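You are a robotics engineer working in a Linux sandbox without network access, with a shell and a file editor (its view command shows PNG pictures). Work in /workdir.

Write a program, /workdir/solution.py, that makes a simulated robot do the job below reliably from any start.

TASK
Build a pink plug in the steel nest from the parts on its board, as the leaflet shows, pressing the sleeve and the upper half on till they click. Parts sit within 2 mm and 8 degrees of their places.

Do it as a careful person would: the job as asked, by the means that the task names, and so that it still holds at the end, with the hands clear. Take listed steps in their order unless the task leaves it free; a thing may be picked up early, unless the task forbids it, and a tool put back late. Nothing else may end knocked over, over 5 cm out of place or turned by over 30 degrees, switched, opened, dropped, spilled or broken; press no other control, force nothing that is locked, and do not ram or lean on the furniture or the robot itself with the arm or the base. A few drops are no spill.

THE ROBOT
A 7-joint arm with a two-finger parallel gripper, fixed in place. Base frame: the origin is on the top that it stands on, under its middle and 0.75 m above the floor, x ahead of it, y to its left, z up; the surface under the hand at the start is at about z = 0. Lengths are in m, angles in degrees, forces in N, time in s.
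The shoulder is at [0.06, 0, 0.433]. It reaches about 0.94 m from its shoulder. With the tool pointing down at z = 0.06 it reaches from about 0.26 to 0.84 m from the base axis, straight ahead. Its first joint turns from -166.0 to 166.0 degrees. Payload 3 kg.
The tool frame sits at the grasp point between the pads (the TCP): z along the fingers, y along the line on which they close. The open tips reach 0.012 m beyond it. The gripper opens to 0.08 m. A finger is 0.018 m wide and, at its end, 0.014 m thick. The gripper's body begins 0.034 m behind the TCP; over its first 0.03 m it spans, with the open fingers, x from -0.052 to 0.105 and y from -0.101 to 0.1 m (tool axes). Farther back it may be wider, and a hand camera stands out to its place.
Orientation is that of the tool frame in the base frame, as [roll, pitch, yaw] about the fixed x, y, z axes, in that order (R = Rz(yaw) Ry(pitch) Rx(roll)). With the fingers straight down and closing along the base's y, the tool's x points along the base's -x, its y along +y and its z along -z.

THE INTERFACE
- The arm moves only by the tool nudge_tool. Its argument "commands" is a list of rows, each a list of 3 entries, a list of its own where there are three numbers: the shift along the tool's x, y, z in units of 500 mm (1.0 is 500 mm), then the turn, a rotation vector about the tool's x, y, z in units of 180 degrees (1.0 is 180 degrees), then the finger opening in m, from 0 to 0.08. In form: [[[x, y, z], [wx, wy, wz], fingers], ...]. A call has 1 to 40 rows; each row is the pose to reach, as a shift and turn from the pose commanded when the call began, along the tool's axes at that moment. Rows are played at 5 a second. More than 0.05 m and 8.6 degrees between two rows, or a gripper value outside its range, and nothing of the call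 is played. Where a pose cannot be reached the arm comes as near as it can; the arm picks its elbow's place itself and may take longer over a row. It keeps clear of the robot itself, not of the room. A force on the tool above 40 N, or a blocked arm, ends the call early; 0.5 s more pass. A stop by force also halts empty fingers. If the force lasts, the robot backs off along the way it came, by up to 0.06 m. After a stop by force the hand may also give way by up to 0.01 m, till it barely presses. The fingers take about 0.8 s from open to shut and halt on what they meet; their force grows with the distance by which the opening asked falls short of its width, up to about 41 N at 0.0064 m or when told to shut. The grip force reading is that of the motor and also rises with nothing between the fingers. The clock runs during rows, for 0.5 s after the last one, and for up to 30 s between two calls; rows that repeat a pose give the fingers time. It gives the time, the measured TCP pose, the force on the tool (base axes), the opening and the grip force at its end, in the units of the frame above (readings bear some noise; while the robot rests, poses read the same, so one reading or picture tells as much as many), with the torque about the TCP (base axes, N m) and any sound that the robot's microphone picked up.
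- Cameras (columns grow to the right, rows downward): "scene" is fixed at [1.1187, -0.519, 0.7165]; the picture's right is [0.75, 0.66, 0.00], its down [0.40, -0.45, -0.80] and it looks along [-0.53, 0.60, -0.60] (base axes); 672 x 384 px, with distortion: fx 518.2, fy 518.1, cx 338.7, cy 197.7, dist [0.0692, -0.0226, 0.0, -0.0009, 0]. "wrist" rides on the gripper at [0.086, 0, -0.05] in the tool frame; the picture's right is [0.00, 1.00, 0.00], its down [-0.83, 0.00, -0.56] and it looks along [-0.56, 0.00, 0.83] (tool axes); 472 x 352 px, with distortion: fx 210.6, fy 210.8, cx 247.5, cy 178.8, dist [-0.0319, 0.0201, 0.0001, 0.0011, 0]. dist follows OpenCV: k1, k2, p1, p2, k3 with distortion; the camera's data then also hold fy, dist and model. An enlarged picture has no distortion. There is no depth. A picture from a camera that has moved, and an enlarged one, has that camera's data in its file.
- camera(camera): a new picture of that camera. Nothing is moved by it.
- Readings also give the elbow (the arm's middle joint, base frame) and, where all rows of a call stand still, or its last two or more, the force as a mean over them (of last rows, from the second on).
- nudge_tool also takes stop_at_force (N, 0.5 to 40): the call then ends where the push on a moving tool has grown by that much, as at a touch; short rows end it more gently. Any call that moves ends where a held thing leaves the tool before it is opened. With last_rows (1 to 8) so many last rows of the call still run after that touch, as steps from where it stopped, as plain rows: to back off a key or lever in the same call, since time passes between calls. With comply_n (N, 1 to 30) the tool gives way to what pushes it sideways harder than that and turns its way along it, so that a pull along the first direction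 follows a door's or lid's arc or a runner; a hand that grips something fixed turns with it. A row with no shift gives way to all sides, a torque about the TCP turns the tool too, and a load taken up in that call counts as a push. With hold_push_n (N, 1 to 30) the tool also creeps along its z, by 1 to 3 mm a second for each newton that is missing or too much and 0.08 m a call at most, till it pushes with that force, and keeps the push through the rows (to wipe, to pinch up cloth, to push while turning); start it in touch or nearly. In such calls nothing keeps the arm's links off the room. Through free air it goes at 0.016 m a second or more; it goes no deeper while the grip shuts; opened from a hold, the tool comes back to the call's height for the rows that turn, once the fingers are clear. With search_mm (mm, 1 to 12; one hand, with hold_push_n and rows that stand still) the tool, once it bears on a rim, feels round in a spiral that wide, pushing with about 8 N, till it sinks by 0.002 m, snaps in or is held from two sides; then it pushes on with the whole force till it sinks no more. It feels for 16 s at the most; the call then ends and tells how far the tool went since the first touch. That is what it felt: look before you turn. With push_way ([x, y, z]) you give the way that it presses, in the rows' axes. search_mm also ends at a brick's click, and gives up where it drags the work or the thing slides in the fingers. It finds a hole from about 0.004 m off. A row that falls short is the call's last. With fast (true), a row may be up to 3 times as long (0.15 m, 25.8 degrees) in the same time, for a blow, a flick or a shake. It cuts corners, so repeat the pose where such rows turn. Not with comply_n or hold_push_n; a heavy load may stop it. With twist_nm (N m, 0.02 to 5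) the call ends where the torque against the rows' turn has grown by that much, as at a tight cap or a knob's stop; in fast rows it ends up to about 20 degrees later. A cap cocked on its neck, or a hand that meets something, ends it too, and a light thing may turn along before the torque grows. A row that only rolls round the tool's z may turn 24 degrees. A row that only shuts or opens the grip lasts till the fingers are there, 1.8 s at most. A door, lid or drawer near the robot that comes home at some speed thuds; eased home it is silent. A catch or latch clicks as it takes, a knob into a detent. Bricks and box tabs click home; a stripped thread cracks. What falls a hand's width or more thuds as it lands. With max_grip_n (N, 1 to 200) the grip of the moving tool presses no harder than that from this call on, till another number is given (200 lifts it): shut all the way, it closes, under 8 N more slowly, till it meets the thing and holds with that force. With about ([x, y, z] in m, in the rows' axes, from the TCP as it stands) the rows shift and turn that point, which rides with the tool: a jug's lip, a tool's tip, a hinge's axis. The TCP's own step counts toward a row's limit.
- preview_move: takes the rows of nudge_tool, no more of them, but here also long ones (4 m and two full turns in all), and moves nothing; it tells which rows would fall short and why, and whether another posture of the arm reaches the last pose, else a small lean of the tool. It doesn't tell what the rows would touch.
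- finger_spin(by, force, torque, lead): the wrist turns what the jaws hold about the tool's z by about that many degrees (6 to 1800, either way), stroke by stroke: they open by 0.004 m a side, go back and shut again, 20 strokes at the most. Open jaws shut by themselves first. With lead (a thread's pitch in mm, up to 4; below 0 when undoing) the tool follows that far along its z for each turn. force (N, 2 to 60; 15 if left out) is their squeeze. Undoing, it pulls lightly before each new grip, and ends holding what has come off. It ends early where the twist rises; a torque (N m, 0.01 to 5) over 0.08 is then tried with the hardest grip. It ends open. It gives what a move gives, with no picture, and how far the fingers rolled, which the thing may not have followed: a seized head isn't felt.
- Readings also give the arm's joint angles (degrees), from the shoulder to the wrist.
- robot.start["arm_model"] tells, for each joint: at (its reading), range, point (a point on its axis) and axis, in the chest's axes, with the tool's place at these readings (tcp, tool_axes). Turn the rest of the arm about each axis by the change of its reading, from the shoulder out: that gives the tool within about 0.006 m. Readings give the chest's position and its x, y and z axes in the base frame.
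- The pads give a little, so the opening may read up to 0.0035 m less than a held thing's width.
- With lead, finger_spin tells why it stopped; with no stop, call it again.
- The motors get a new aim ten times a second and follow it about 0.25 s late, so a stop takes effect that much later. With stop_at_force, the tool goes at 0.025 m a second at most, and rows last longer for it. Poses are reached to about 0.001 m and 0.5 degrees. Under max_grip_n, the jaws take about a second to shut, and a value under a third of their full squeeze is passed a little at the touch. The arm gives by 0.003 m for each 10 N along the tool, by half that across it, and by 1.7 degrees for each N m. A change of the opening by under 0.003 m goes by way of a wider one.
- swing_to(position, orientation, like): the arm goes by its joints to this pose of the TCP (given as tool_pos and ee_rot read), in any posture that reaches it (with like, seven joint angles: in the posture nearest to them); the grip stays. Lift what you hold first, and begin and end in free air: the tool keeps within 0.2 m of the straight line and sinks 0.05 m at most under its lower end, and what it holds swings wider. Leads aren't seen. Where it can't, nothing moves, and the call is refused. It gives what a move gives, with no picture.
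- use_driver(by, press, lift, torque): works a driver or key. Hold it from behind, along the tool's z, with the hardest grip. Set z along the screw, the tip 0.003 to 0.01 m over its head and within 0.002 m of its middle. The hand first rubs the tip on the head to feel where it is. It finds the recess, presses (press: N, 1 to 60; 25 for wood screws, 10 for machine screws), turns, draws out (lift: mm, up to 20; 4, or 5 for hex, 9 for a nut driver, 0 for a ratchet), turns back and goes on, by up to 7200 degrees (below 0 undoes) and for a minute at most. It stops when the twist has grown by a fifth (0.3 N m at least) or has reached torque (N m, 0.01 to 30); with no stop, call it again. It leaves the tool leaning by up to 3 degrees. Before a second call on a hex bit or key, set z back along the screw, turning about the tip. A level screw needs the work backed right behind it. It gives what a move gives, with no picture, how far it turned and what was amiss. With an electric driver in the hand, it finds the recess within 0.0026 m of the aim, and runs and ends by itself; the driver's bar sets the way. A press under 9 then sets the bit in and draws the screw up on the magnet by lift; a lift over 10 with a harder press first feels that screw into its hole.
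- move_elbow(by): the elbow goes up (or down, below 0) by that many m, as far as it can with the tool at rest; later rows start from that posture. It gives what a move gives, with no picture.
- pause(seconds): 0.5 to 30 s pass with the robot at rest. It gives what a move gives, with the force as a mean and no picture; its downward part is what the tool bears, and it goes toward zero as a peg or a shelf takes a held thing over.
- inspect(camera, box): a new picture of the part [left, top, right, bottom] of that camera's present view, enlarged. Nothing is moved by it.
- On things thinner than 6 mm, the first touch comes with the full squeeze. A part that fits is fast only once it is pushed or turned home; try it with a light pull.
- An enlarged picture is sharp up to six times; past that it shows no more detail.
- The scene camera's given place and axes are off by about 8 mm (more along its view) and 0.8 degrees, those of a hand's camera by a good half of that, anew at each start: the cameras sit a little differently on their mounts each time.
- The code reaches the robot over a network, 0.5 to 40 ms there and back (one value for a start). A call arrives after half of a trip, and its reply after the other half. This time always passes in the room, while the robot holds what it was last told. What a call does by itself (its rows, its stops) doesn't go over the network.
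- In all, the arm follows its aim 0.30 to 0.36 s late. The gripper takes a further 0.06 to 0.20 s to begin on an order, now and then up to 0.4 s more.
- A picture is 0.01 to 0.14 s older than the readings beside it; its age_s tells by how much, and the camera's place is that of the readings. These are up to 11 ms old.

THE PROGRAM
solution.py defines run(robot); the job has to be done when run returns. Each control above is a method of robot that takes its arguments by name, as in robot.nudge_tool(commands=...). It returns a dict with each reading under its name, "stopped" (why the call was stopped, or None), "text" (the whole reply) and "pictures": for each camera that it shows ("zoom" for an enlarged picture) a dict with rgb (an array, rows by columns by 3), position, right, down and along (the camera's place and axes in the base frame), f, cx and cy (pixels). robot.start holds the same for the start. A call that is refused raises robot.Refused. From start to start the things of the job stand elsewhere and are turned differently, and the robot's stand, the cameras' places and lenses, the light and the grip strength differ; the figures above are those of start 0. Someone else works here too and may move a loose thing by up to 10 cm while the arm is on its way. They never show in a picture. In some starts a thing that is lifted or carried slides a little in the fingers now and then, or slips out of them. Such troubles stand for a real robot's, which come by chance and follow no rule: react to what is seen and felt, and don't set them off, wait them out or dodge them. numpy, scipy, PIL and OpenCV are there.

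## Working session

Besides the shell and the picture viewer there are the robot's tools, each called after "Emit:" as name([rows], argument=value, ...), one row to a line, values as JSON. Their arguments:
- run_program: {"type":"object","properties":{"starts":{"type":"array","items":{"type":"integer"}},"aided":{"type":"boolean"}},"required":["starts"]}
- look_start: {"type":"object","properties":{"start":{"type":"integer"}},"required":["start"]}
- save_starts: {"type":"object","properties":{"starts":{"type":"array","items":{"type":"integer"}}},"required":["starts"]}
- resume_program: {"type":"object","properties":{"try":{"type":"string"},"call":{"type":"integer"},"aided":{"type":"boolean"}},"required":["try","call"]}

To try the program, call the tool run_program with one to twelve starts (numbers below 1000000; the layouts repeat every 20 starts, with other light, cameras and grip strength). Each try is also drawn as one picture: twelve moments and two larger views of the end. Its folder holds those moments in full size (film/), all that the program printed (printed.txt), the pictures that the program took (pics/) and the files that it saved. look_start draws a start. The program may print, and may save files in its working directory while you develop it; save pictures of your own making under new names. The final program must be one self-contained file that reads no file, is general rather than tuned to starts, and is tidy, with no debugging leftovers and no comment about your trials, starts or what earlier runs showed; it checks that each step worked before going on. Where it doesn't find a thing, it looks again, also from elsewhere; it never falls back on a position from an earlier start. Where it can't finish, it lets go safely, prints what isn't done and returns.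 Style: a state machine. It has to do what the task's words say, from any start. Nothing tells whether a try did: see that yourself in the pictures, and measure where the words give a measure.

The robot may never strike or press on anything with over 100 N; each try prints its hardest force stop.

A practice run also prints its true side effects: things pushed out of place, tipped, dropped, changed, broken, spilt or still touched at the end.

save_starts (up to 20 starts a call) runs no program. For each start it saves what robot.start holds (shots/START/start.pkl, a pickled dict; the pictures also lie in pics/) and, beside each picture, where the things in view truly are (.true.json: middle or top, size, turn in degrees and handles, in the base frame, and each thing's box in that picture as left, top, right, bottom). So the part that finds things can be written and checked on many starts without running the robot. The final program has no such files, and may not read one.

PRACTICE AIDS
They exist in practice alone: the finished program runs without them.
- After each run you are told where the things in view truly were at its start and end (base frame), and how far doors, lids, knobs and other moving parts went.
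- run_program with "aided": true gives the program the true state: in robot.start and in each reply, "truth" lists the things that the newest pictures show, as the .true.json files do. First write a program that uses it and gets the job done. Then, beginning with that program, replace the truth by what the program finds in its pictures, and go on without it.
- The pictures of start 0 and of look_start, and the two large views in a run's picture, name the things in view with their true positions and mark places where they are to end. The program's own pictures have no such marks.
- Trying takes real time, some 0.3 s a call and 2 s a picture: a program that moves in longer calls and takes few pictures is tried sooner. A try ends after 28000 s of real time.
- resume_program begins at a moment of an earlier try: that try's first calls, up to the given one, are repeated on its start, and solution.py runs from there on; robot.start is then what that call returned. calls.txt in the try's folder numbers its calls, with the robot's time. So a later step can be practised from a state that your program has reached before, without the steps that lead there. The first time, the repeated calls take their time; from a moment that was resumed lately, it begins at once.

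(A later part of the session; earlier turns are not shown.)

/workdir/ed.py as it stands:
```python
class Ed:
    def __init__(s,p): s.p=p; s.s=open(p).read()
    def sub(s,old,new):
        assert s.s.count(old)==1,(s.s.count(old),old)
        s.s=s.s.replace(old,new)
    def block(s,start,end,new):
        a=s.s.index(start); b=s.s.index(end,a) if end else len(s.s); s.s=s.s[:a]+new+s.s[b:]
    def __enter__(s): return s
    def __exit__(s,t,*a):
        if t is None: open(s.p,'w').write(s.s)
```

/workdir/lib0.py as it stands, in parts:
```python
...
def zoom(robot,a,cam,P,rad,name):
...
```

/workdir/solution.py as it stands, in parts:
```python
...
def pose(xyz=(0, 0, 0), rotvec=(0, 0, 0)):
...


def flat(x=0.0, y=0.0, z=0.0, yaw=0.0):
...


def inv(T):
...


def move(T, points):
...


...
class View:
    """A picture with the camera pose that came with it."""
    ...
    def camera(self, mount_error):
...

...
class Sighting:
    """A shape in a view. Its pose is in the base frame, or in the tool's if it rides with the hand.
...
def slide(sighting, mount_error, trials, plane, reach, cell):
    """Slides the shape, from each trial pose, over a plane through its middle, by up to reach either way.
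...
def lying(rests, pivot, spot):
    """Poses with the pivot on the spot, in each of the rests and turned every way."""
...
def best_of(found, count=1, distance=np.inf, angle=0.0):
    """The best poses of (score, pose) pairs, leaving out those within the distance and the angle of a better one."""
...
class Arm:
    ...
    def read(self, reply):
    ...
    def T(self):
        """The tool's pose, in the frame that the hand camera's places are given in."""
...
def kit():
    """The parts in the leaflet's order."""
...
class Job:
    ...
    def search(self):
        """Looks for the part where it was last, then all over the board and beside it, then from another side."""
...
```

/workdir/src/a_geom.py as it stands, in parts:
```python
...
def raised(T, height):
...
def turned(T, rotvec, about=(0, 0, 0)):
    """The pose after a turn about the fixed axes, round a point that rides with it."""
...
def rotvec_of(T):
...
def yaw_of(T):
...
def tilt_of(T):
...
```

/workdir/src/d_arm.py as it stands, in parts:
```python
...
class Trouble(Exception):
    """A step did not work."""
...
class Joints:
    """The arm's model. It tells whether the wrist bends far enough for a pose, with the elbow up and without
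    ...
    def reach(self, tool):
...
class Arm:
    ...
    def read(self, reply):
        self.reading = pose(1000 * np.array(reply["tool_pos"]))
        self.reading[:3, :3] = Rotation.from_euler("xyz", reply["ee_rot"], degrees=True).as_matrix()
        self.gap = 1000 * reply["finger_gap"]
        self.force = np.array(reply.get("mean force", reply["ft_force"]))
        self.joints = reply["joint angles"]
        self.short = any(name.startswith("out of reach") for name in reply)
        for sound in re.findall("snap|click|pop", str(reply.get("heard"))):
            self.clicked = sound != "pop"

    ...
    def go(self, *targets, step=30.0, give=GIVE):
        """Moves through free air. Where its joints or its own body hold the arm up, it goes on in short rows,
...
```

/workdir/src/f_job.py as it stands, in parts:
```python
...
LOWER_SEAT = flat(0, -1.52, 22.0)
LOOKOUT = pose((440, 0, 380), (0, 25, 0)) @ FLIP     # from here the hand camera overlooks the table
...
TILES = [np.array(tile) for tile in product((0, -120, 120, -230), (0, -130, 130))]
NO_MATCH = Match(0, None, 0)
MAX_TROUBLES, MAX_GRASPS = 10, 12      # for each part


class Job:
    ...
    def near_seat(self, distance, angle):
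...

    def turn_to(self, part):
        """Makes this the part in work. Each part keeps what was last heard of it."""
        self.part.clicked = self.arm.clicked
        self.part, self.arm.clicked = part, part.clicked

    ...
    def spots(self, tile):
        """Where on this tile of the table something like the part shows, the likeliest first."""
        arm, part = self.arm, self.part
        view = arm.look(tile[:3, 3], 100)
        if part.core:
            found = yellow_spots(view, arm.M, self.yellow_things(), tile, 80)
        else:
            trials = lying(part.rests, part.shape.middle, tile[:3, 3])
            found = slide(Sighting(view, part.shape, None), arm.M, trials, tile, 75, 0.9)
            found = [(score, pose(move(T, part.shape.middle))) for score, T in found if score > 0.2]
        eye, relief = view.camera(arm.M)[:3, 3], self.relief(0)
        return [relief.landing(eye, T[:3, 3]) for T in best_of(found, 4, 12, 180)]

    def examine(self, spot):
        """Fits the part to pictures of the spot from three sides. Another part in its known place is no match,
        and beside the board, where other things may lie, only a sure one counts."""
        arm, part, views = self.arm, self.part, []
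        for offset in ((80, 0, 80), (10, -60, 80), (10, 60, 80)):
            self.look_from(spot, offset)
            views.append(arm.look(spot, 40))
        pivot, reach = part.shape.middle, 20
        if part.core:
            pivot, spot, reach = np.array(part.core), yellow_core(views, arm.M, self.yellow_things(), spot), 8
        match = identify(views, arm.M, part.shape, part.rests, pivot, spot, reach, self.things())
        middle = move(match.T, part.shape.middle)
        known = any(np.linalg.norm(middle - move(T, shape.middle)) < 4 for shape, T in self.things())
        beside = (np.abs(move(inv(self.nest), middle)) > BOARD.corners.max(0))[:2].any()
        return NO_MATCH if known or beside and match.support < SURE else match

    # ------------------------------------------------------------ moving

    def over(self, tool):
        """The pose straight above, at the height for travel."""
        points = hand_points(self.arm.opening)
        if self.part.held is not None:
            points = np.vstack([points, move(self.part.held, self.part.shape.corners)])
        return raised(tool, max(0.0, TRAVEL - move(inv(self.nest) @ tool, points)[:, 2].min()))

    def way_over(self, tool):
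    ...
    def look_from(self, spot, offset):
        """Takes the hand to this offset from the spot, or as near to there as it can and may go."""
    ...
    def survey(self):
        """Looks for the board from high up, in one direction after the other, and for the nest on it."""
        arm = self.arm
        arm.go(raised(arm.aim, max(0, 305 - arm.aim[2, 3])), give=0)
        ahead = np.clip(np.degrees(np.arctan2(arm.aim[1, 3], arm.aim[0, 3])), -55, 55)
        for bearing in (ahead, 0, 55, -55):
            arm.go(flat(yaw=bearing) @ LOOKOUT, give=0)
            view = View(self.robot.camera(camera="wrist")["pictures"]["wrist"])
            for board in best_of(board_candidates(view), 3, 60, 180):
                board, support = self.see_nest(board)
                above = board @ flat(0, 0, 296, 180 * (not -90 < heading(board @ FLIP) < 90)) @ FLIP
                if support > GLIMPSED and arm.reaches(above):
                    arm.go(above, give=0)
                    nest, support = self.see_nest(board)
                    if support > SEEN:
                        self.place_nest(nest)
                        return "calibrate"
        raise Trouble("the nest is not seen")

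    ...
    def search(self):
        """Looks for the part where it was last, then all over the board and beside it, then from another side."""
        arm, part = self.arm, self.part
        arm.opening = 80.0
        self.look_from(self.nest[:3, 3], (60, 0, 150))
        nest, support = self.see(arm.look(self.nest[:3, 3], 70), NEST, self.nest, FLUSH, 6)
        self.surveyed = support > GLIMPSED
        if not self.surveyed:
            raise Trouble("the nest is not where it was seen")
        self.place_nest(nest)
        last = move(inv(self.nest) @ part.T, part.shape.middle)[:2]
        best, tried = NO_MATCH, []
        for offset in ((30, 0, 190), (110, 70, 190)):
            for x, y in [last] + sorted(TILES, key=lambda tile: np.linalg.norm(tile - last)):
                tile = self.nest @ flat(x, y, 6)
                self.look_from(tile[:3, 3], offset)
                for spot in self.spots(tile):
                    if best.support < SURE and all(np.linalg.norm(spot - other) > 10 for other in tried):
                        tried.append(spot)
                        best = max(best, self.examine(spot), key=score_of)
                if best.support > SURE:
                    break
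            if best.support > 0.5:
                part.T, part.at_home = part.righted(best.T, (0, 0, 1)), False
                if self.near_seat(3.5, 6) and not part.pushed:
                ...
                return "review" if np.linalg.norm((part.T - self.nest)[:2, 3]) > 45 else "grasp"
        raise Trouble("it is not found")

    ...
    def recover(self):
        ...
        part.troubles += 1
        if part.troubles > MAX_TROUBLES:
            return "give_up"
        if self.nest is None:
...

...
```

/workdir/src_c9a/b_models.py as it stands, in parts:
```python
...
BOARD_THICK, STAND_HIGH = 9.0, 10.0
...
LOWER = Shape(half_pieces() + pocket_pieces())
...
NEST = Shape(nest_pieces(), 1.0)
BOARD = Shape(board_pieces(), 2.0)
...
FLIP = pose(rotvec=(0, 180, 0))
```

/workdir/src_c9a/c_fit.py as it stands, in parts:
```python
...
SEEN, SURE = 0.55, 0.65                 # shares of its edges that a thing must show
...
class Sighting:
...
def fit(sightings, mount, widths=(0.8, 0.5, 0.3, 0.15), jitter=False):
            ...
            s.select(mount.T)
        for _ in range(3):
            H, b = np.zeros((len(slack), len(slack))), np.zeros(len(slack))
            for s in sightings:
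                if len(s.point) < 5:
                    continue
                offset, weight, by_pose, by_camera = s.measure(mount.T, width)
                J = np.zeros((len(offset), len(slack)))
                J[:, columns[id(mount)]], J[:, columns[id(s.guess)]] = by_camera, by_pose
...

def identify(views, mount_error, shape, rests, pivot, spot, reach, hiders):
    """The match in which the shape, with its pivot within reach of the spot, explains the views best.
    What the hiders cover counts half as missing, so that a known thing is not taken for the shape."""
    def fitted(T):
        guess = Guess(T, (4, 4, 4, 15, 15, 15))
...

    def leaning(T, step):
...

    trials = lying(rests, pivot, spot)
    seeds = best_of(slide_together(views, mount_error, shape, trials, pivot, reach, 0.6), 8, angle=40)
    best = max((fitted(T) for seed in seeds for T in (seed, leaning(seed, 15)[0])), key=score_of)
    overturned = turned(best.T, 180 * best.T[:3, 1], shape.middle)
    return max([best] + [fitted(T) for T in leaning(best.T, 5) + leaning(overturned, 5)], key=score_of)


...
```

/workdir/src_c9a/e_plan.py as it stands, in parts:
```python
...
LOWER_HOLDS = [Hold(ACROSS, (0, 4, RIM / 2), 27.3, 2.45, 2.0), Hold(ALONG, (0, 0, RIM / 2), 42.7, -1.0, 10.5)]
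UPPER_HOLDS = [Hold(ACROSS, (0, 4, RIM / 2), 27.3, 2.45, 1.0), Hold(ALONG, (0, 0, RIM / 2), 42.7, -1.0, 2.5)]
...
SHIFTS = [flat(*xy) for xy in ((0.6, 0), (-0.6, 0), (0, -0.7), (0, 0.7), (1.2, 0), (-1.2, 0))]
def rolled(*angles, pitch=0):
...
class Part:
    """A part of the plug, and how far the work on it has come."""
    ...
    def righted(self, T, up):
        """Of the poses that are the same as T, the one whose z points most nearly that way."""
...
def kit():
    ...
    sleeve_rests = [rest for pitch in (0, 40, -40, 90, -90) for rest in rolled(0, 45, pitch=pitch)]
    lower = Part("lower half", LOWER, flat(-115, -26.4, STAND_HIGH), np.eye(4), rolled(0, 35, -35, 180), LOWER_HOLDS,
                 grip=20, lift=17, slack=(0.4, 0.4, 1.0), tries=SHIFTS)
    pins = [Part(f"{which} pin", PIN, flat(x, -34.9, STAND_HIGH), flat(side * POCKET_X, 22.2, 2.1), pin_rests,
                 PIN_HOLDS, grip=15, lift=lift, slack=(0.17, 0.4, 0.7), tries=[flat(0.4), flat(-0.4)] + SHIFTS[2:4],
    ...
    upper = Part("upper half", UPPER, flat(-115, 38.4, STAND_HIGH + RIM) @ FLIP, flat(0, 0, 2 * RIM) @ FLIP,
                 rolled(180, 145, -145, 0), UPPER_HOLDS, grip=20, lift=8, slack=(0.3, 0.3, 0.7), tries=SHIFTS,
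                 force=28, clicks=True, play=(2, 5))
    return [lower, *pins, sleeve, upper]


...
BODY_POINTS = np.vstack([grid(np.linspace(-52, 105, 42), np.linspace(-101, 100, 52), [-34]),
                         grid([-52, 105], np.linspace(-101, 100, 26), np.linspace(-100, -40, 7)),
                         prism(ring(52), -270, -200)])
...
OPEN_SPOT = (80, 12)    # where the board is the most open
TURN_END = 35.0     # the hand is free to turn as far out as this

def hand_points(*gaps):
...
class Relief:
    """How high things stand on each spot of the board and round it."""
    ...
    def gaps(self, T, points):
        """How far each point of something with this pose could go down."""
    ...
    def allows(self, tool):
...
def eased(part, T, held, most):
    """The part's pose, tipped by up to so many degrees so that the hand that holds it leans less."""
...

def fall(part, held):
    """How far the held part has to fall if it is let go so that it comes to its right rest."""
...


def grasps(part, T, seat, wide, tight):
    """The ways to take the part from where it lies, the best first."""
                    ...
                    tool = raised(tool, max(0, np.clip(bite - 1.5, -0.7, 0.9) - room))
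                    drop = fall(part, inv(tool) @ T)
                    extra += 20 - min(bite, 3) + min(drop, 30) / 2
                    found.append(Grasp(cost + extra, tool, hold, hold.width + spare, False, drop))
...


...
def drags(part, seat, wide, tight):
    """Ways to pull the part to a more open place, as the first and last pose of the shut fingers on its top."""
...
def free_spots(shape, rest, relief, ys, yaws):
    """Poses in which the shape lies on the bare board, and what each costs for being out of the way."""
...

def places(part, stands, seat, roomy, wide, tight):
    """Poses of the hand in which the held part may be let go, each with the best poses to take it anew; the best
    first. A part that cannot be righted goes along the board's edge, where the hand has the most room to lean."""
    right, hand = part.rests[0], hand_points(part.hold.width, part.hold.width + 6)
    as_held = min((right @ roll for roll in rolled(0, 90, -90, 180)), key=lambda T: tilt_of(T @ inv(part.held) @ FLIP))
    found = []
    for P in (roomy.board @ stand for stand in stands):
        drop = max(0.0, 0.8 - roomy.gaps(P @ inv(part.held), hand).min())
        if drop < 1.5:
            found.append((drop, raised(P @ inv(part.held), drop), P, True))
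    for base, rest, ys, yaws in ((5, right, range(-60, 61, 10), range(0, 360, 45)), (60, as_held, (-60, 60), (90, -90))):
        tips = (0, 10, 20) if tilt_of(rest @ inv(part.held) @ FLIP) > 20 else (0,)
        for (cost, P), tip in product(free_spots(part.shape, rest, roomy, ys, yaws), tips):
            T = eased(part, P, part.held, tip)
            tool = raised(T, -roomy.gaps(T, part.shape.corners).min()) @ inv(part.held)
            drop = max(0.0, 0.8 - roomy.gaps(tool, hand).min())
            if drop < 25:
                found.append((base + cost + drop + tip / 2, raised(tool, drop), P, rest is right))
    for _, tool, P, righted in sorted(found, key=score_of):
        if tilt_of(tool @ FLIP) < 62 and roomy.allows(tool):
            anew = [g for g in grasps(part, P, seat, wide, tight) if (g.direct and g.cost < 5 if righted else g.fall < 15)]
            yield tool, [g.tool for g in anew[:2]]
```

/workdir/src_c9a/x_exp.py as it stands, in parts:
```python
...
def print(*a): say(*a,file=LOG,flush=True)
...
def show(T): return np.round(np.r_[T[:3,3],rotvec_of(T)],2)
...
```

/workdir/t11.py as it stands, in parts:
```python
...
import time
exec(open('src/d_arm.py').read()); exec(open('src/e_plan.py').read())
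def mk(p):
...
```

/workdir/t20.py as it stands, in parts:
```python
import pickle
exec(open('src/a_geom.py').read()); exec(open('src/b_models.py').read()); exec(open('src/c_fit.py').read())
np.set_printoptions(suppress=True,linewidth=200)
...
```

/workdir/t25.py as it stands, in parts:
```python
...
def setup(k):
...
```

View /workdir/m_a.png

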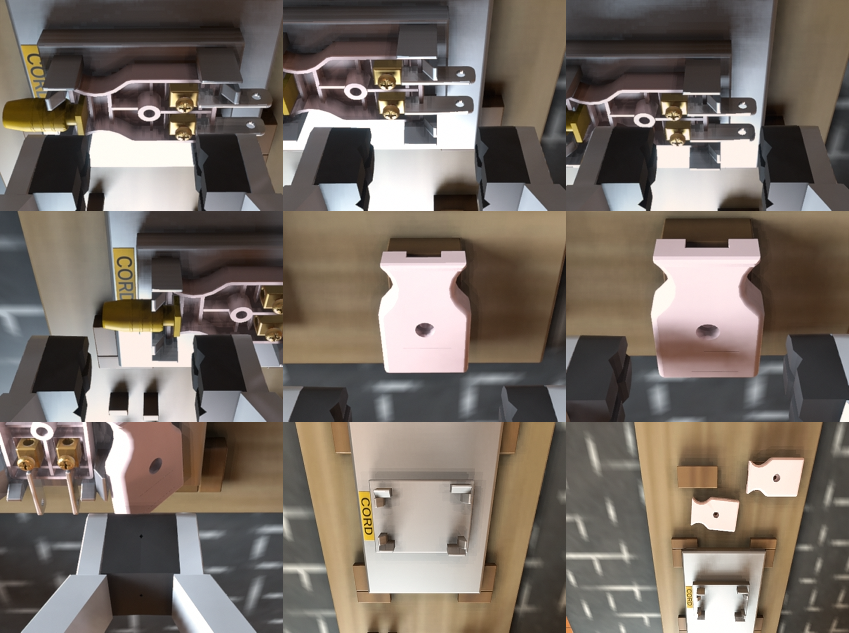

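```bash
cd /workdir && cat > t32.py <<'E'
import pickle,time,re,glob,json,sys
exec(open('solution.py').read())
np.set_printoptions(suppress=True,precision=2,linewidth=200)
def load(d,n):
    j=json.load(open(f'{d}/pics/{n:03d}_zoom.json')); j['rgb']=cv2.imread(f'{d}/pics/{n:03d}_zoom.png')[:,:,::-1].copy(); return View(j)
def ctx(d):
    L=open(d+'/log.txt').read(); m=re.search(r'mount \[(.*)\] nest \[(.*)\]',L)
    f=lambda s:(lambda v:pose(v[:3],v[3:]))([float(x) for x in s.split()])
    return f(m[1]),f(m[2])
if __name__=='__main__':
  for d,ns,k in (('runs/046_start60',None,4),('runs/046_start55',[50],0)):
    M,N=ctx(d); part=kit()[k]
    if ns is None:
        ns=[]
        for n in sorted(int(f.split('/')[-1].split('_')[0]) for f in glob.glob(d+'/pics/*zoom.json')):
            if 296<n<900:
                j=json.load(open(f'{d}/pics/{n:03d}_zoom.json'))
                if j['position'][2]>0.235: ns.append(n)
    for n in ns:
        v=load(d,n); C=v.camera(M); s=(15-C[2,3])/C[2,2]; c=C[:3,3]+s*C[:3,2]
        tile=flat(*c,0)
        f=slide(Sighting(v,part.shape,None),M,lying(part.rests,part.shape.middle,c),tile,75,0.9)
        f=[(s,pose(move(T,part.shape.middle))) for s,T in f]
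        b=best_of(f,4,12,180)
        print(n,move(inv(N),c)[:2].round(),[(move(inv(N),T[:3,3])[:2].round().tolist(),round([s for s,P in f if P is T][0],2)) for T in b])
E
python3 t32.py
```

```text
304 [35. 27.] [([5.0, 20.0], 0.27), ([-26.0, 11.0], 0.27), ([15.0, 62.0], 0.26), ([27.0, 41.0], 0.25)]
329 [76. 15.] [([9.0, 28.0], 0.26), ([1.0, 56.0], 0.25), ([20.0, 63.0], 0.25), ([28.0, 21.0], 0.23)]
371 [107.   2.] [([109.0, 44.0], 0.28), ([33.0, 29.0], 0.24), ([74.0, -34.0], 0.24), ([90.0, -35.0], 0.21)]
403 [-14.   1.] [([-19.0, 15.0], 0.31), ([-33.0, 15.0], 0.24), ([2.0, 21.0], 0.24), ([-59.0, -32.0], 0.24)]
445 [106.  90.] [([31.0, 64.0], 0.28), ([109.0, 45.0], 0.26), ([44.0, 66.0], 0.25), ([33.0, 27.0], 0.25)]
486 [-13.  92.] [([-8.0, 18.0], 0.25), ([-84.0, 88.0], 0.25), ([-10.0, 65.0], 0.25), ([-37.0, 64.0], 0.25)]
517 [107. -89.] [([92.0, -29.0], 0.23), ([50.0, -89.0], 0.22), ([101.0, -97.0], 0.22), ([87.0, -54.0], 0.22)]
558 [191.   2.] [([133.0, 59.0], 0.25), ([213.0, -15.0], 0.25), ([132.0, 34.0], 0.23), ([173.0, -20.0], 0.22)]
598 [-13. -89.] [([-10.0, -21.0], 0.3), ([-59.0, -32.0], 0.26), ([-67.0, -157.0], 0.22), ([-36.0, -89.0], 0.22)]
647 [191.  91.] [([134.0, 62.0], 0.27), ([242.0, 22.0], 0.25), ([133.0, 35.0], 0.24), ([218.0, 16.0], 0.24)]
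681 [-34.   0.] [([-17.0, 16.0], 0.3), ([23.0, 21.0], 0.28), ([36.0, 28.0], 0.26), ([-13.0, -11.0], 0.24)]
725 [189. -90.] [([250.0, -18.0], 0.25), ([209.0, -20.0], 0.23), ([133.0, -63.0], 0.23), ([135.0, -31.0], 0.21)]
760 [-93.  91.] [([-128.0, 41.0], 0.31), ([-80.0, 65.0], 0.26), ([-58.0, 34.0], 0.26), ([-147.0, 102.0], 0.24)]
815 [-92. -89.] [([-132.0, -96.0], 0.26), ([-129.0, -20.0], 0.25), ([-138.0, -62.0], 0.22), ([-146.0, -98.0], 0.2)]
881 [106. -63.] [([31.0, -28.0], 0.27), ([75.0, -34.0], 0.24), ([93.0, -30.0], 0.24), ([101.0, -96.0], 0.23)]
50 [ 26. -16.] [([17.0, 30.0], 0.31), ([11.0, 56.0], 0.23), ([-5.0, 59.0], 0.22), ([28.0, 41.0], 0.22)]
```

```bash
cd /workdir && cat > t33.py <<'E'
from t32 import *
d='runs/046_start60'; M,N=ctx(d)
ns=sorted(int(f.split('/')[-1].split('_')[0]) for f in glob.glob(d+'/pics/*zoom.json'))
ns=[n for n in ns if 296<n<400]
print([(n,round(json.load(open(f'{d}/pics/{n:03d}_zoom.json'))['position'][2],3)) for n in ns])
E
python3 t33.py; cat tid.py | head -60
```

```text
[(301, 0.209), (304, 0.25), (307, 0.14), (310, 0.139), (313, 0.141), (326, 0.209), (329, 0.25), (332, 0.139), (336, 0.14), (339, 0.139), (342, 0.14), (345, 0.14), (348, 0.139), (352, 0.14), (355, 0.141), (358, 0.139), (361, 0.14), (365, 0.14), (368, 0.14), (371, 0.249), (374, 0.14), (377, 0.14), (381, 0.14), (384, 0.139), (387, 0.14), (390, 0.14), (394, 0.14), (397, 0.14)]
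import glob,json,sys,pickle,time
for f in 'a_geom b_models c_fit d_arm e_plan'.split(): exec(open(f'src/{f}.py').read())
cv2.setNumThreads(1)
np.set_printoptions(suppress=True,linewidth=200)
def show(T): return np.round(np.r_[T[:3,3],rotvec_of(T)],1)
def load(d):
    d=dict(d); 
    if 'rgb' not in d: d['rgb']=cv2.imread(d['path'])[:,:,::-1]
    return View(d)
def P(v): return pose(v[:3],v[3:])
def case(name):
    c=pickle.load(open(f'cases/{name}.pkl','rb'))
    nest,M=P(c['nest']),P(c['mount']); parts=kit(); k=[p.name for p in parts].index(c['part'])
    for i,p in enumerate(parts): p.T=nest@LOWER_SEAT@p.seat if i<k else nest@p.home
    if 'poses' in c:
        for p,T in zip(parts,c['poses']): p.T=T
    things=[(BOARD,nest),(NEST,nest)]+[(p.shape,p.T) for i,p in enumerate(parts) if i!=k]
    return [load(v) for v in c['views']],M,parts[k],move(nest,c['spot']),things,nest,c
LOWER_SEAT = flat(0, -1.52, NEST_FLOOR)
def draw(views,M,shape,T,things,text='',size=320):
    ims=[]
    for v in views:
        im=np.ascontiguousarray((v.rgb[:,:,::-1]*255).astype(np.uint8))
        if T is not None:
            s=Sighting(v,shape,Guess(T),hiders=things); s.select(M)
            if len(s.point)>=5:
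                uv=v.pixels(move(s.frame(M)@T,s.point)); _,w,_,_=s.measure(M,0.15)
                for p,k in zip(uv,w): cv2.circle(im,tuple((p*16).astype(int)),10,(0,255,0) if k>0.15 else (255,0,0),-1,cv2.LINE_AA,4)
        ims.append(im[16:336,76:396] if size==320 else im)
    im=np.hstack(ims); cv2.putText(im,text,(5,18),0,0.55,(0,0,255),2); return im
if __name__=='__main__':
    out=[]
    for name in sys.argv[1:]:
        views,M,part,spot,things,nest,c=case(name)
        out.append(draw(views,M,part.shape,nest@P(c['res']),things,name+' %.2f'%c['sup']))
    cv2.imwrite('/tmp/m.png',np.vstack(out))
```

```bash
cd /workdir && python3 - <<'E'
from ed import Ed
with Ed('src/c_fit.py') as e:
    e.sub('''def identify(views, mount_error, shape, rests, pivot, spot, reach, hiders):
    """The match in which the shape, with its pivot within reach of the spot, explains the views best.
    What the hiders cover counts half as missing, so that a known thing is not taken for the shape."""
''','''def identify(views, mount_error, shape, trials, pivot, reach, hiders):
    """The match in which the shape, within reach of one of the trial poses, explains the views best.
    What the hiders cover counts half as missing, so that a known thing is not taken for the shape."""
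''')
    e.sub('''    trials = lying(rests, pivot, spot)
    seeds =''','''    seeds =''')
    e.sub('''    overturned = turned(best.T, 180 * best.T[:3, 1], shape.middle)
    return max([best] + [fitted(T) for T in leaning(best.T, 5) + leaning(overturned, 5)], key=score_of)
''','''    for _ in range(3):
        last, overturned = best, turned(best.T, 180 * best.T[:3, 1], shape.middle)
        best = max([best] + [fitted(T) for T in leaning(best.T, 5) + leaning(overturned, 5)], key=score_of)
        if best.support < last.support + 0.03:
            break
    return best
''')
with Ed('src/f_job.py') as e:
    e.sub('''        match = identify(views, arm.M, part.shape, part.rests, pivot, spot, reach, self.things())
''','''        trials = lying(part.rests, pivot, spot) + [pose(spot - move(part.T, pivot)) @ part.T]
        match = identify(views, arm.M, part.shape, trials, pivot, reach, self.things())
''')
E
./build.sh a_geom b_models c_fit d_arm e_plan f_job && cat > t33.py <<'E'
from t32 import *
d='runs/046_start60'; M,N=ctx(d)
parts=kit()
for p in parts: p.T=N@LOWER_SEAT@p.seat
things=[(BOARD,N),(NEST,N)]+[(p.shape,p.T) for p in parts[:4]]
part=parts[4]
for ns,spot in (((307,310,313),(-29,12,17)),((361,365,368),(-31,13,18)),((332,336,339),(2,27,26))):
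    t=time.time(); views=[load(d,n) for n in ns]; spot=move(N,spot)
    m=identify(views,M,part.shape,lying(part.rests,part.shape.middle,spot),part.shape.middle,20,things)
    T=inv(N)@m.T; print(T[:3,3],rotvec_of(T),m.score,m.support,time.time()-t)
E
python3 t33.py
```

```text
[-33.46  13.37  29.33] [ -5.01 134.9    1.82] 914.4250000000001 0.7804189220993175 11.2998685836792
[-33.58  13.15  29.36] [ -5.   135.06   1.69] 966.725 0.8003726997437689 11.052226066589355
[12.11  5.95 29.8 ] [135.42 -60.3  -76.62] 0.8000000000000682 0.3504140786749482 11.033244371414185
```

```bash
cd /workdir && cat > t34.py <<'E'
from t32 import *
for d in sorted(glob.glob('runs/04[0-6]_start*')+glob.glob('runs/03[3-9]_start*')):
    try: L=open(d+'/log.txt').read(); M,N=ctx(d)
    except Exception as e: continue
    done=set()
    for m in re.finditer(r'search \[(lower|upper) half\] call (\d+).*?\n(?:    .*\n)*?    examine \[(.*?)\] -> \[(.*?)\] tilt (\d+) (-?\d+) (0\.[6-9]\d*)',L):
        if m[1] in done: continue
        done.add(m[1])
        part=kit()[0 if m[1]=='lower' else 4]
        v=[float(x) for x in m[4].split()]; T=N@pose(v[:3],v[3:]); mid=move(T,part.shape.middle)
        ns=sorted(int(f.split('/')[-1].split('_')[0]) for f in glob.glob(d+'/pics/*zoom.json'))
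        ns=[n for n in ns if n>int(m[2]) and json.load(open(f'{d}/pics/{n:03d}_zoom.json'))['position'][2]>0.235]
        if not ns: continue
        v=load(d,ns[0]); c=np.r_[mid[:2],15]
        f=slide(Sighting(v,part.shape,None),M,lying(part.rests,part.shape.middle,c),flat(*c),50,0.9)
        f=[(s,pose(move(T,part.shape.middle))) for s,T in f]
        b=best_of(f,3,12,180)
        print(d,m[1],m[2],ns[0],move(inv(N),mid).round(),m[5],[(move(inv(N),T[:3,3])[:2].round().tolist(),round([s for s,P in f if P is T][0],2)) for T in b])
E
python3 t34.py
```

```text
runs/033_start112 lower 52 66 [-30.  -8.  22.] 20 [([-25.0, -6.0], 0.26), ([16.0, -31.0], 0.24), ([-29.0, 29.0], 0.23)]
runs/033_start132 lower 62 76 [72.  0.  4.] 1 [([71.0, 0.0], 0.37), ([74.0, -35.0], 0.2), ([80.0, 9.0], 0.19)]
runs/033_start51 lower 189 205 [80. 16.  4.] 0 [([79.0, 16.0], 0.34), ([134.0, 33.0], 0.25), ([39.0, 21.0], 0.19)]
runs/033_start68 upper 252 294 [-114.   39.   14.] 6 [([-112.0, 38.0], 0.43), ([-104.0, 48.0], 0.3), ([-75.0, 62.0], 0.27)]
runs/033_start87 upper 204 242 [-115.   39.   14.] 1 [([-112.0, 39.0], 0.43), ([-112.0, 53.0], 0.23), ([-75.0, 63.0], 0.22)]
runs/039_start71 upper 252 290 [73.  0.  4.] 1 [([72.0, 1.0], 0.44), ([71.0, 35.0], 0.25), ([81.0, 11.0], 0.25)]
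runs/044_start52 lower 54 68 [-46. -11.  18.] 0 [([-44.0, -10.0], 0.3), ([-29.0, -10.0], 0.2), ([8.0, -27.0], 0.19)]
runs/044_start91 upper 261 299 [ 1. -1. 35.] 1 [([-30.0, -28.0], 0.26), ([8.0, -3.0], 0.25), ([2.0, 16.0], 0.25)]
runs/045_start54 lower 42 57 [-113.  -19.   14.] 0 [([-111.0, -18.0], 0.32), ([-139.0, -60.0], 0.19), ([-114.0, -4.0], 0.17)]
runs/046_start55 lower 37 50 [-85. -10.   5.] 174 [([-86.0, -11.0], 0.44), ([-114.0, 40.0], 0.26), ([-76.0, -3.0], 0.23)]
runs/046_start60 lower 40 54 [-90. -30.   4.] 0 [([-91.0, -30.0], 0.36), ([-118.0, -30.0], 0.24), ([-139.0, -60.0], 0.19)]
runs/046_start60 upper 263 304 [-31.  14.  27.] 45 [([16.0, 27.0], 0.31), ([-25.0, 13.0], 0.26), ([-15.0, 60.0], 0.26)]
```

```bash
cd /workdir && python3 - <<'E'
from ed import Ed
with Ed('src/f_job.py') as e:
    e.sub('''MAX_TROUBLES, MAX_GRASPS = 10, 12      # for each part
''','''MAX_TROUBLES, MAX_GRASPS = 10, 14      # for each part
MAX_SPOTS = 10      # so many spots are examined in one round of a search
MAX_TIME = 1800     # after so many seconds a step that fails is not tried again
''')
    e.sub('''            found = [(score, pose(move(T, part.shape.middle))) for score, T in found if score > 0.2]
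''','''            found = [(score, pose(move(T, part.shape.middle))) for score, T in found
                     if score > (0.2 if self.on_nest(T) else 0.28)]
''')
    e.sub('''    def turn_to(self, part):
''','''    def on_nest(self, T):
        return np.linalg.norm((T - self.nest)[:2, 3]) < 55

    def turn_to(self, part):
''')
    e.block('''        best, tried = NO_MATCH, []
''','''        raise Trouble("it is not found")''','''        for offset in ((30, 0, 190), (110, 70, 190)):
            best = self.comb([last] + sorted(TILES, key=lambda tile: np.linalg.norm(tile - last)), offset)
            if best.support > 0.5:
                part.T, part.at_home = part.righted(best.T, (0, 0, 1)), False
                if self.near_seat(3.5, 6) and not part.pushed:
                    return "push_home"
                return "grasp" if self.on_nest(part.T) else "review"
''')
    e.sub('''    # ------------------------------------------------------------ moving
''','''    def comb(self, tiles, offset):
        """The best match of the part on these tiles of the table, each looked at from this offset."""
        best, tried = NO_MATCH, []
        for x, y in tiles:
            tile = self.nest @ flat(x, y, 6)
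            self.look_from(tile[:3, 3], offset)
            for spot in self.spots(tile):
                if all(np.linalg.norm(spot - other) > 10 for other in tried):
                    tried.append(spot)
                    best = max(best, self.examine(spot), key=score_of)
                if best.support > SURE or len(tried) == MAX_SPOTS:
                    return best
        return best

    # ------------------------------------------------------------ moving
''')
    e.sub('''        if part.troubles > MAX_TROUBLES:
''','''        if part.troubles > MAX_TROUBLES or arm.time > MAX_TIME:
''')
    e.sub('''np.clip(np.degrees(np.arctan2(arm.aim[1, 3], arm.aim[0, 3])), -55, 55)
        for bearing in (ahead, 0, 55, -55):
            arm.go(flat(yaw=bearing) @ LOOKOUT, give=0)''','''np.clip(bearing(arm.aim), -55, 55)
        for direction in (ahead, 0, 55, -55):
            arm.go(flat(yaw=direction) @ LOOKOUT, give=0)''')
with Ed('src/d_arm.py') as e:
    e.sub('''        self.joints = reply["joint angles"]
''','''        self.joints, self.time = reply["joint angles"], reply["t"]
''')
E
cat t28.py; cat src/x_stuck.py src/x_drop.py | head -70
```

```text
exec(open('t25.py').read().split("if __name__")[0])
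def chain(name,k,xyz,rv):
    parts,p,things=setup(k); T=N@pose(xyz,rv); seat=parts[0].T@p.seat
    R={m:Relief(N,things,m) for m in (0,.3,.5,1,3)}
    print(name)
    for it in range(4):
        t0=time.process_time(); p.T=T
        G=grasps(p,T,seat,R[1],R[.5]) or grasps(p,T,seat,R[.3],R[.5])
        if not G:
            D=sorted(drags(p,seat,R[1],R[0]),key=score_of)
            if not D: print('  stuck'); return
            T=D[0][2]@inv(D[0][1])@T; T=raised(T,-max(0,R[0].gaps(T,p.shape.point).min()))
            print('  drag',show(inv(N)@D[0][1]@FLIP),'->',show(inv(N)@T),round(time.process_time()-t0,1)); continue
        g=G[0]; print('  grasp',round(g.cost,1),g.hold.width,g.hold.centre,g.direct,round(g.fall),show(inv(N)@g.tool@FLIP))
        if g.direct: return
        p.held,p.hold=inv(g.tool)@T,g.hold
        for n,(tool,anew) in enumerate(places(p,[parts[j].home for j in (1,2)[:k]] if k<3 else [p.home],seat,R[3],R[1],R[.5])):
            if anew: break
        else: print('  no place'); return
        T=tool@p.held; print('  place',n,'tool',show(inv(N)@tool@FLIP),'part',show(inv(N)@T),round(time.process_time()-t0,1))
        rest=min((p.rests[0]@r for r in rolled(0,90,-90,180)),key=lambda r:tilt_of(T@inv(r)))
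        T=flat(*T[:3,3],yaw_of(T@inv(rest)))@rest; T=raised(T,-R[0].gaps(T,p.shape.point).min())
if __name__=='__main__':
    chain('41',1,(69.9,-12.9,2.1),(-30.5,87,20.9))
    chain('62',1,(13.2,14.4,32.7),(10,-86.7,-19.7))
    chain('55',2,(102.1,-17.5,-1.13),(-7.57,0.26,-0.11))
    chain('56',1,(-6.84,21.16,29.01),(18.83,60.72,-8.91))
    chain('57',2,(77.96,-18.47,2.11),(-71.17,65.24,63.85))
    chain('57b',2,(67.32,51.76,2.12),(-14.78,90.54,5.28))
MODE='search'
def run(robot):
    r=Spy(robot)
    robot.start['pictures']=r.camera(camera='wrist')['pictures']
    a=Arm(r); a.opening=0.0
    T0=a.T
    def say(n): print(n,(a.T-T0)[:3,3].round(2),a.force,a.clicked,a.gap,r.last['text'][-330:] if MODE=='search' else '')
    if MODE=='search':
        a.play([a.aim]*3,give=0,hold_push_n=8,search_mm=3); say('search')
    else:
        for rad in (0.8,1.6,2.2):
            a.play([pose(rad*min(1,k/4,(24-k)/4)*np.r_[np.cos(k*np.pi/6),np.sin(k*np.pi/6),0])@a.aim for k in range(1,25)],give=4,hold_push_n=4); say(rad)
            if a.clicked: break
def pack(j,v): return dict(rgb=(v.rgb*255).round().astype(np.uint8),given=v.given,focal=v.focal,centre=v.centre)
def look_from(j,spot,offset):
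    wish=move(inv(j.nest),spot)*(1,1,0)+offset
    for share in (1,0.75,0.5,0):
        tool=j.nest@flat(*np.clip(wish[:2]*share,(-250,-90),(FAR_END-55,90)),offset[2])@FLIP
        if j.arm.reaches(tool): return j.arm.go(tool)
def run(robot):
    robot=Spy(robot); j=Job(robot); a=j.arm; out=[]
    rng=np.random.default_rng(int(robot.start['pictures']['scene']['rgb'].sum())%100000)
    def drive(state,until):
        while state not in until: state=getattr(j,state)()
        return state
    def three(spot):
        vs=[]
        for off in ((80,0,80),(10,-60,80),(10,60,80)):
            look_from(j,spot,off); vs.append(pack(j,a.look(spot,40)))
        return vs
    drive('survey',('approach',))
    first=rng.random()<0.4
    for k,part in enumerate(j.parts):
      try:
        j.part=part
        if drive('approach',('carry','search'))!='carry': continue
        if k==0 and first: drive('carry',('approach',)); continue
        tool=j.over(j.nest@LOWER_SEAT@part.seat@inv(part.held)); start=a.aim
        s=rng.uniform(0,1.0)
        a.go(j.over(turned(pose((tool-start)[:3,3]*s*(1,1,0)+np.r_[rng.normal(0,8,2),0])@start,(0,0,0))@pose(rotvec=(0,rng.choice([0,25,40]),0))))
        a.grip(part.hold.width+10); a.opening=80
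        part.held=None
        a.go(raised(a.aim,40)); a.go(j.nest@flat(0,0,200)@FLIP,give=0)
        rep=robot.camera(camera='wrist')
        nm={id(LOWER):'lower plug half',id(UPPER):'upper plug half',id(PIN):'terminal pin',id(SLEEVE):'cord sleeve'}[id(part.shape)]
        ts=[t for t in rep['truth'] if t['name']==nm]
        others=[q.T[:3,3] for q in j.parts if q is not part and q.shape is part.shape]
        t=max(ts,key=lambda t:min([np.linalg.norm(1000*np.array(t['centre'])[:2]-o[:2]) for o in others]+[999]))
        c=1000*np.array(t['centre']); rel=move(inv(j.nest),c)
        log('DROP',part.name,rel.round(),t['yaw'],t['tilt'],t['size'])
        rec=dict(k=k,truth=t,nest=j.nest,M=a.M,parts=[q.T for q in j.parts])
        spot=move(j.nest,np.r_[rel[:2]+rng.uniform(-60,60,2),9])
        look_from(j,spot,(30,0,190)); rec['tile']=(spot,pack(j,a.look(spot,100)))
        spot=move(j.nest,np.r_[rel[:2]+rng.uniform(-8,8,2),9])
        rec['true']=(spot,three(spot))
        if k in (1,4):
            false=[(96,-45),(57,-45),(57,40),(0,-37),(115,34),(138,-45),(-115,-26),(0,0)][rng.integers(0,6) if k==1 else rng.integers(6,8)]
            spot=move(j.nest,np.r_[false,9]); rec['false']=(spot,three(spot))
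        out.append(rec); part.T=pose(c)@flat(yaw=t['yaw'])@pose(rotvec=rotvec_of(part.home))@pose(-part.shape.middle)
        pickle.dump(out,open('drops.pkl','wb'))
      except Trouble as e:
        log('TROUBLE',e); part.held=None; a.opening=60; j.rise()
```

```bash
cd /workdir && python3 - <<'E'
from ed import Ed
with Ed('src/e_plan.py') as e:
    e.sub('''    lower = Part("lower half", LOWER, flat(-115, -26.4, STAND_HIGH), np.eye(4), rolled(0, 35, -35, 180), LOWER_HOLDS,
                 grip=20, lift=17, slack=(0.4, 0.4, 1.0), tries=SHIFTS)
''','''    half_rests = rolled(0, 35, -35, 90, -90, 180)
    lower = Part("lower half", LOWER, flat(-115, -26.4, STAND_HIGH), np.eye(4), half_rests, LOWER_HOLDS,
                 grip=20, lift=17, slack=(0.4, 0.4, 1.0), tries=SHIFTS)
''')
    e.sub('''                 rolled(180, 145, -145, 0), UPPER_HOLDS, grip=20, lift=8, slack=(0.3, 0.3, 0.7), tries=SHIFTS,
                 force=28, clicks=True, play=(2, 5))
''','''                 [rest @ FLIP for rest in half_rests], UPPER_HOLDS, grip=20, lift=8, slack=(0.3, 0.3, 0.7),
                 tries=SHIFTS, force=28, clicks=True, play=(2, 5))
''')
    e.block('def fall(part, held):','def grasps(','''def nearest_rest(part, held, *rolls):
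    """Of the rests that are rolled so far from the right one, that in which the hand leans the least."""
    return min((part.rests[0] @ roll for roll in rolled(*rolls)), key=lambda T: tilt_of(T @ inv(held) @ FLIP))


def next_rest(part, T, held):
    """The rest that the part is to come to after it lay like T, and how far it may be tipped when it is let go.
    A part that is upside down is righted by way of its side."""
    if tilt_of(T @ inv(part.rests[0])) > 135:
        return nearest_rest(part, held, 90, -90), 4
    return part.rests[0], 20


def fall(part, T, held):
    """How far the held part has to fall if it is let go so that it comes to its next rest."""
    rest, tip = next_rest(part, T, held)
    P = eased(part, rest, held, tip)
    return max(0.0, move(P, part.shape.corners)[:, 2].min() - move(P @ inv(held), BODY_POINTS)[:, 2].min())


''')
    e.sub('''drop = fall(part, inv(tool) @ T)
                    extra += 20 - min(bite, 3) + min(drop, 30) / 2''','''drop = fall(part, T, inv(tool) @ T)
                    extra += 20 - min(bite, 3) + min(drop, 40) / 2''')
    e.block('def places(',None,'''def places(part, stands, seat, roomy, wide, tight):
    """Poses of the hand in which the held part may be let go, each with the best poses to take it anew; the best
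    first. A part that cannot be turned yet goes along the board's edge, where the hand has the most room to lean."""
    hand, found = hand_points(part.hold.width, part.hold.width + 6), []
    for P in (roomy.board @ stand for stand in stands):
        drop = max(0.0, 0.8 - roomy.gaps(P @ inv(part.held), hand).min())
        if drop < 1.5:
            found.append((drop, raised(P @ inv(part.held), drop), P))
    anywhere = (5, *next_rest(part, part.T, part.held), range(-60, 61, 10), range(0, 360, 45))
    at_edge = (60, nearest_rest(part, part.held, 0, 90, -90, 180), 20, (-60, 60), (90, -90))
    for base, rest, most, ys, yaws in (anywhere, at_edge):
        tips = (0, most / 2, most) if tilt_of(rest @ inv(part.held) @ FLIP) > 20 else (0,)
        for (cost, P), tip in product(free_spots(part.shape, rest, roomy, ys, yaws), tips):
            T = eased(part, P, part.held, tip)
            tool = raised(T, -roomy.gaps(T, part.shape.corners).min()) @ inv(part.held)
            drop = max(0.0, 0.8 - roomy.gaps(tool, hand).min())
            if drop < 25:
                found.append((base + cost + drop + tip / 2, raised(tool, drop), P))
    for _, tool, P in sorted(found, key=score_of):
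        if tilt_of(tool @ FLIP) < 72 and roomy.allows(tool):
            right = tilt_of(P @ inv(part.rests[0])) < 20
            anew = grasps(part, P, seat, wide, tight)
            yield tool, [g.tool for g in anew if (g.direct and g.cost < 5 if right else g.fall < MAX_FALL)][:2]
''')
    e.sub('''TURN_END = 35.0 ''','''MAX_FALL = 15.0     # a part is let go no higher than this over where it comes to lie
TURN_END = 35.0 ''')
E
cat t25.py | head -30; cat > t35.py <<'E'
exec(open('t25.py').read().split("if __name__")[0])
J=Joints(pickle.load(open('shots/55/start.pkl','rb')))
def ok(T): return J.reach(T) and J.reach(raised(T,40))
def chain(name,k,xyz,rv):
    parts,p,things=setup(k); T=N@pose(xyz,rv); seat=(parts[0].T@p.seat if k else N@flat(0,-1.5,22))
    R={m:Relief(N,things,m) for m in (0,.3,.5,1,3)}
    print(name)
    for it in range(5):
        t0=time.process_time(); p.T=T
        G=grasps(p,T,seat,R[1],R[.5]) or grasps(p,T,seat,R[.3],R[.5])
        g=next((g for g in G if ok(g.tool)),None)
        if not g:
            D=sorted(drags(p,seat,R[1],R[0]),key=score_of)
            if not D: print('  stuck'); return
            T=D[0][2]@inv(D[0][1])@T; T=raised(T,-max(0,R[0].gaps(T,p.shape.point).min()))
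            print('  drag',show(inv(N)@D[0][1]@FLIP),'->',show(inv(N)@T),round(time.process_time()-t0,1)); continue
        print('  grasp',round(g.cost,1),g.hold.width,g.hold.centre,g.direct,round(g.fall),show(inv(N)@g.tool@FLIP))
        if g.direct: return
        p.held,p.hold=inv(g.tool)@T,g.hold
        for n,(tool,anew) in enumerate(places(p,[parts[j].home for j in (1,2)[:k]] if k in (1,2) else [p.home],seat,R[3],R[1],R[.5])):
            if any(ok(A) for A in anew) and ok(tool): break
        else: print('  no place',round(time.process_time()-t0,1)); return
        T=tool@p.held; print('  place',n,'tool',show(inv(N)@tool@FLIP),round(tilt_of(tool@FLIP)),'part',show(inv(N)@T),'fall',R[0].gaps(T,p.shape.point).min().round(1),round(time.process_time()-t0,1),flush=True)
        rest=min((p.rests[0]@r for r in rolled(0,90,-90,180)),key=lambda r:tilt_of(T@inv(r)))
        T=flat(*T[:3,3],yaw_of(T@inv(rest)))@rest; T=raised(T,-R[0].gaps(T,p.shape.point).min())
if __name__=='__main__':
    chain('55',0,(-85,-10,7.92),(-8,-179.8,0))
    chain('up',4,(-85,10,0),(0,0,40))
    chain('41',1,(69.9,-12.9,2.1),(-30.5,87,20.9))
    chain('62',1,(13.2,14.4,32.7),(10,-86.7,-19.7))
    chain('55',2,(102.1,-17.5,-1.13),(-7.57,0.26,-0.11))
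    chain('56',1,(-6.84,21.16,29.01),(18.83,60.72,-8.91))
    chain('57',2,(77.96,-18.47,2.11),(-71.17,65.24,63.85))
    chain('57b',2,(67.32,51.76,2.12),(-14.78,90.54,5.28))
E
timeout 550 python3 t35.py
```

```text
exec(open('t18.py').read().split("nest=flat")[0])
import time,sys
N=flat(460,70,9,0)
def setup(k):
    parts=kit()
    for p in parts: p.T=N@p.home
    parts[0].T=N@LOWER_SEAT
    for q in parts[1:k]: q.T=parts[0].T@q.seat
    p=parts[k]
    return parts,p,[(BOARD,N),(NEST,N)]+[(q.shape,q.T) for q in parts if q is not p]
if __name__=='__main__':
  rng=np.random.default_rng(0)
  ims=[]
  for k in (1,3):
    parts,p,things=setup(k)
    w,t,z,n=Relief(N,things,1.0),Relief(N,things,0.5),Relief(N,things,0),Relief(N,things,0.3)
    h=z.height[720-200:720+200,720-340:720+340]
    im=cv2.resize(cv2.cvtColor(np.clip(h*5+60,0,255).astype(np.uint8),cv2.COLOR_GRAY2BGR),None,fx=2,fy=2,interpolation=0)
    cnt=[0,0,0]
    while sum(cnt)<150:
        rest=p.rests[rng.choice([0,1,2,1,2]) if k==1 else 0]
        T=N@flat(rng.uniform(-20,130),rng.uniform(-55,50),0,rng.uniform(0,360))@rest
        g=z.gaps(T,p.shape.point); T=raised(T,-g.min())
        under=z.gaps(T,p.shape.point)-(move(inv(N)@T,p.shape.point)[:,2])
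        if np.ptp(under)>0.5: continue
        seat=parts[0].T@p.seat
        r=0 if grasps(p,T,seat,w,t) else 1 if grasps(p,T,seat,n,t) else 2
        cnt[r]+=1
        uv=(move(inv(N)@T,[(0,-14,3),(0,14,3)])[:,:2]*4+(680,400)).astype(int)
        col=[(0,255,0),(0,255,255),(0,0,255)][r]Traceback (most recent call last):
  File "/workdir/t35.py", line 2, in <module>
    J=Joints(pickle.load(open('shots/55/start.pkl','rb')))
             ^^^^^^
NameError: name 'pickle' is not defined. Did you forget to import 'pickle'?
```

```bash
cd /workdir && head -5 t18.py; sed -i '1a import pickle' t35.py; timeout 550 python3 t35.py
```

```text
exec(''.join(open(f'src/{f}.py').read()+'\n' for f in 'a_geom b_models c_fit d_arm e_plan f_job'.split()))
np.set_printoptions(suppress=True,linewidth=200)
def show(T): return np.round(np.r_[T[:3,3],rotvec_of(T)],1)
nest=flat(269.3,-240.9,8.9,-44.85)
parts=kit()
55
  grasp 58.4 42.7 (0, 0, 3.96) False 30 [-82.6 -10.2  13.7  -0.4 -10.   -5.1]
  place 7 tool [ 0.  62.4 18.3  7.9 -7.9 89.7] 10 part [   0.    60.    12.5 -127.3  127.3    0. ] fall 4.5 3.0
  grasp 45.8 42.7 (0, 0, 3.96) False 5 [  0.   64.4  13.9 -23.5 -23.5 -87.8]
  place 1 tool [  0.   65.8  18.5 -45.2  45.2  81.5] 58 part [  0.   60.   13.9  70.8  70.8 -68.3] fall -0.0 0.9
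  grasp 38.4 42.7 (0, 0, 3.96) False 12 [ 0.  50.6 22.3  7.9 -7.9 89.8]
  place 0 tool [-80.   -6.2  28.8  46.7  46.7 -80.9] 60 part [-80.   -1.4  17.  -15.7  15.7  89. ] fall 12.8 0.5
  grasp 0.3 27.3 (0, 4, 3.96) True 0 [-84.   -1.4  13.8  -0.   -0.   -0. ]
up
  drag [-85.   10.   20.2   0.   -0.    0. ] -> [-75.  10.   0.   0.   0.  40.] 1.6
  drag [-75.   10.   20.2   0.   -0.    0. ] -> [-75.  20.   0.   0.   0.  40.] 1.6
  drag [-75.   20.   20.2   0.   -0.    0. ] -> [-75.  10.   0.   0.   0.  40.] 1.4
  drag [-75.   10.   20.2   0.   -0.    0. ] -> [-75.  20.   0.   0.   0.  40.] 1.7
  drag [-75.   20.   20.2   0.   -0.    0. ] -> [-75.  10.   0.   0.   0.  40.] 1.4
41
  drag [ 79.3 -19.1  18.7   0.   -0.    0. ] -> [ 69.9   7.1   2.1 -30.5  87.   20.9] 2.8
  grasp 56.3 9.6 (0, -10.3, 4.8) False 86 [ 78.9   2.5  13.7  -6.4  -8.4 -56.9]
  place 2 tool [-138.5  -64.7   14.3  -17.5   -0.  -179.2] 11 part [-130.   -60.     2.4   65.8   74.4  -74.4] fall -0.0 1.6
  grasp 31.4 29.0 (0, 0.2, 5.82) False 0 [-129.8  -70.    12.1   39.    39.   -83.7]
  place 87 tool [132.7  60.2  17.3  -2.1 -19.6   9.4] 20 part [138.4  60.    4.6  -6.4  20.    1.2] fall 4.3 12.7
  grasp 2.0 29.0 (0, 0.2, 5.82) True 0 [138.4  62.3  15.8  -7.   -0.    0. ]
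62
  grasp 52.2 6.4 (0, 11, 5.82) False 79 [ 9.  25.3 47.4  1.6  1.4 84.3]
  place 1 tool [15.6 66.1 14.2 -1.3 25.9  0.3] 26 part [  0.   60.    5.8 -72.5 -64.1 -64.1] fall 3.4 1.8
  grasp 30.8 29.0 (0, 0.2, 5.82) False 0 [  0.2  70.   12.1 -39.   39.   83.7]
  place 660 tool [-132.7   60.2   30.6   29.1    3.1  168.1] 20 part [-138.4   60.    17.9   -6.4  -20.    -1.2] fall 17.6 75.6
  grasp 18.8 29.0 (0, 0.2, 5.82) False 0 [-142.4   62.    15.    -7.    -0.     0. ]
  place 0 tool [ 92.  -34.9  25.9  -0.   -0.    0. ] 0 part [ 96.  -34.9  10.   -0.    0.    0. ] fall 0.0 0.5
  grasp 0.2 29.0 (0, 0.2, 5.82) True 0 [ 96.  -32.7  27.9  -7.   -0.    0. ]
55
  drag [102.1  -2.7  20.9   0.   -0.    0. ] -> [87.1  8.5 -1.1 -7.6  0.3 -0.1] 2.1
  grasp 21.2 29.0 (0, 0.2, 5.82) False 0 [83.2 10.1 14.6 -4.6  0.3 -0.1]
  place 0 tool [ 92.  -35.3  25.8   3.    0.    0. ] 3 part [ 96.  -34.9  10.   -0.    0.   -0. ] fall 0.0 0.5
  grasp 0.2 29.0 (0, 0.2, 5.82) True 0 [ 96.  -32.7  27.9  -7.   -0.    0. ]
56
  grasp 55.7 6.4 (0, 11, 5.82) False 66 [  0.3  34.2  43.8 -14.7  -9.8  67.3]
  place 0 tool [ 16.7 -67.4  14.6   5.2  10.3  -1.7] 12 part [  0.  -60.    4.4  66.9  64.4 -70.3] fall 1.0 1.3
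  grasp 31.4 29.0 (0, 0.2, 5.82) False 0 [  0.2 -70.   12.1  39.   39.  -83.7]
  place 87 tool [132.7  60.2  17.3  -2.1 -19.6   9.4] 20 part [138.4  60.    4.6  -6.4  20.    1.2] fall 4.3 12.3
  grasp 2.0 29.0 (0, 0.2, 5.82) True 0 [138.4  62.3  15.8  -7.   -0.    0. ]
57
  grasp 59.1 6.4 (0, 2, 5.82) False 85 [ 76.1 -12.6  12.7   0.1  -0.   -1.2]
  place 0 tool [   2.1  -65.8   13.1   -1.3   -0.  -180. ] 1 part [  0.  -60.    2.6  65.8  74.4 -74.4] fall 0.2 1.1
  grasp 31.4 29.0 (0, 0.2, 5.82) False 0 [  0.2 -70.   12.1  39.   39.  -83.7]
  place 87 tool [132.7  60.2  17.3  -2.1 -19.6   9.4] 20 part [138.4  60.    4.6  -6.4  20.    1.2] fall 4.3 12.2
  grasp 2.0 29.0 (0, 0.2, 5.82) True 0 [138.4  62.3  15.8  -7.   -0.    0. ]
57b
  grasp 52.7 29.0 (0, 0.2, 5.82) False 91 [73.  53.2 11.6  0.  -0.  12.8]
  place 0 tool [  0.4 -65.5  13.8  -2.2  -0.4 -89.8] 2 part [  0.  -60.    4.2  65.8  74.4 -74.4] fall 1.8 1.1
  grasp 31.4 29.0 (0, 0.2, 5.82) False 0 [  0.2 -70.   12.1  39.   39.  -83.7]
  place 87 tool [132.7  60.2  17.3  -2.1 -19.6   9.4] 20 part [138.4  60.    4.6  -6.4  20.    1.2] fall 4.3 12.2
  grasp 2.0 29.0 (0, 0.2, 5.82) True 0 [138.4  62.3  15.8  -7.   -0.    0. ]
```

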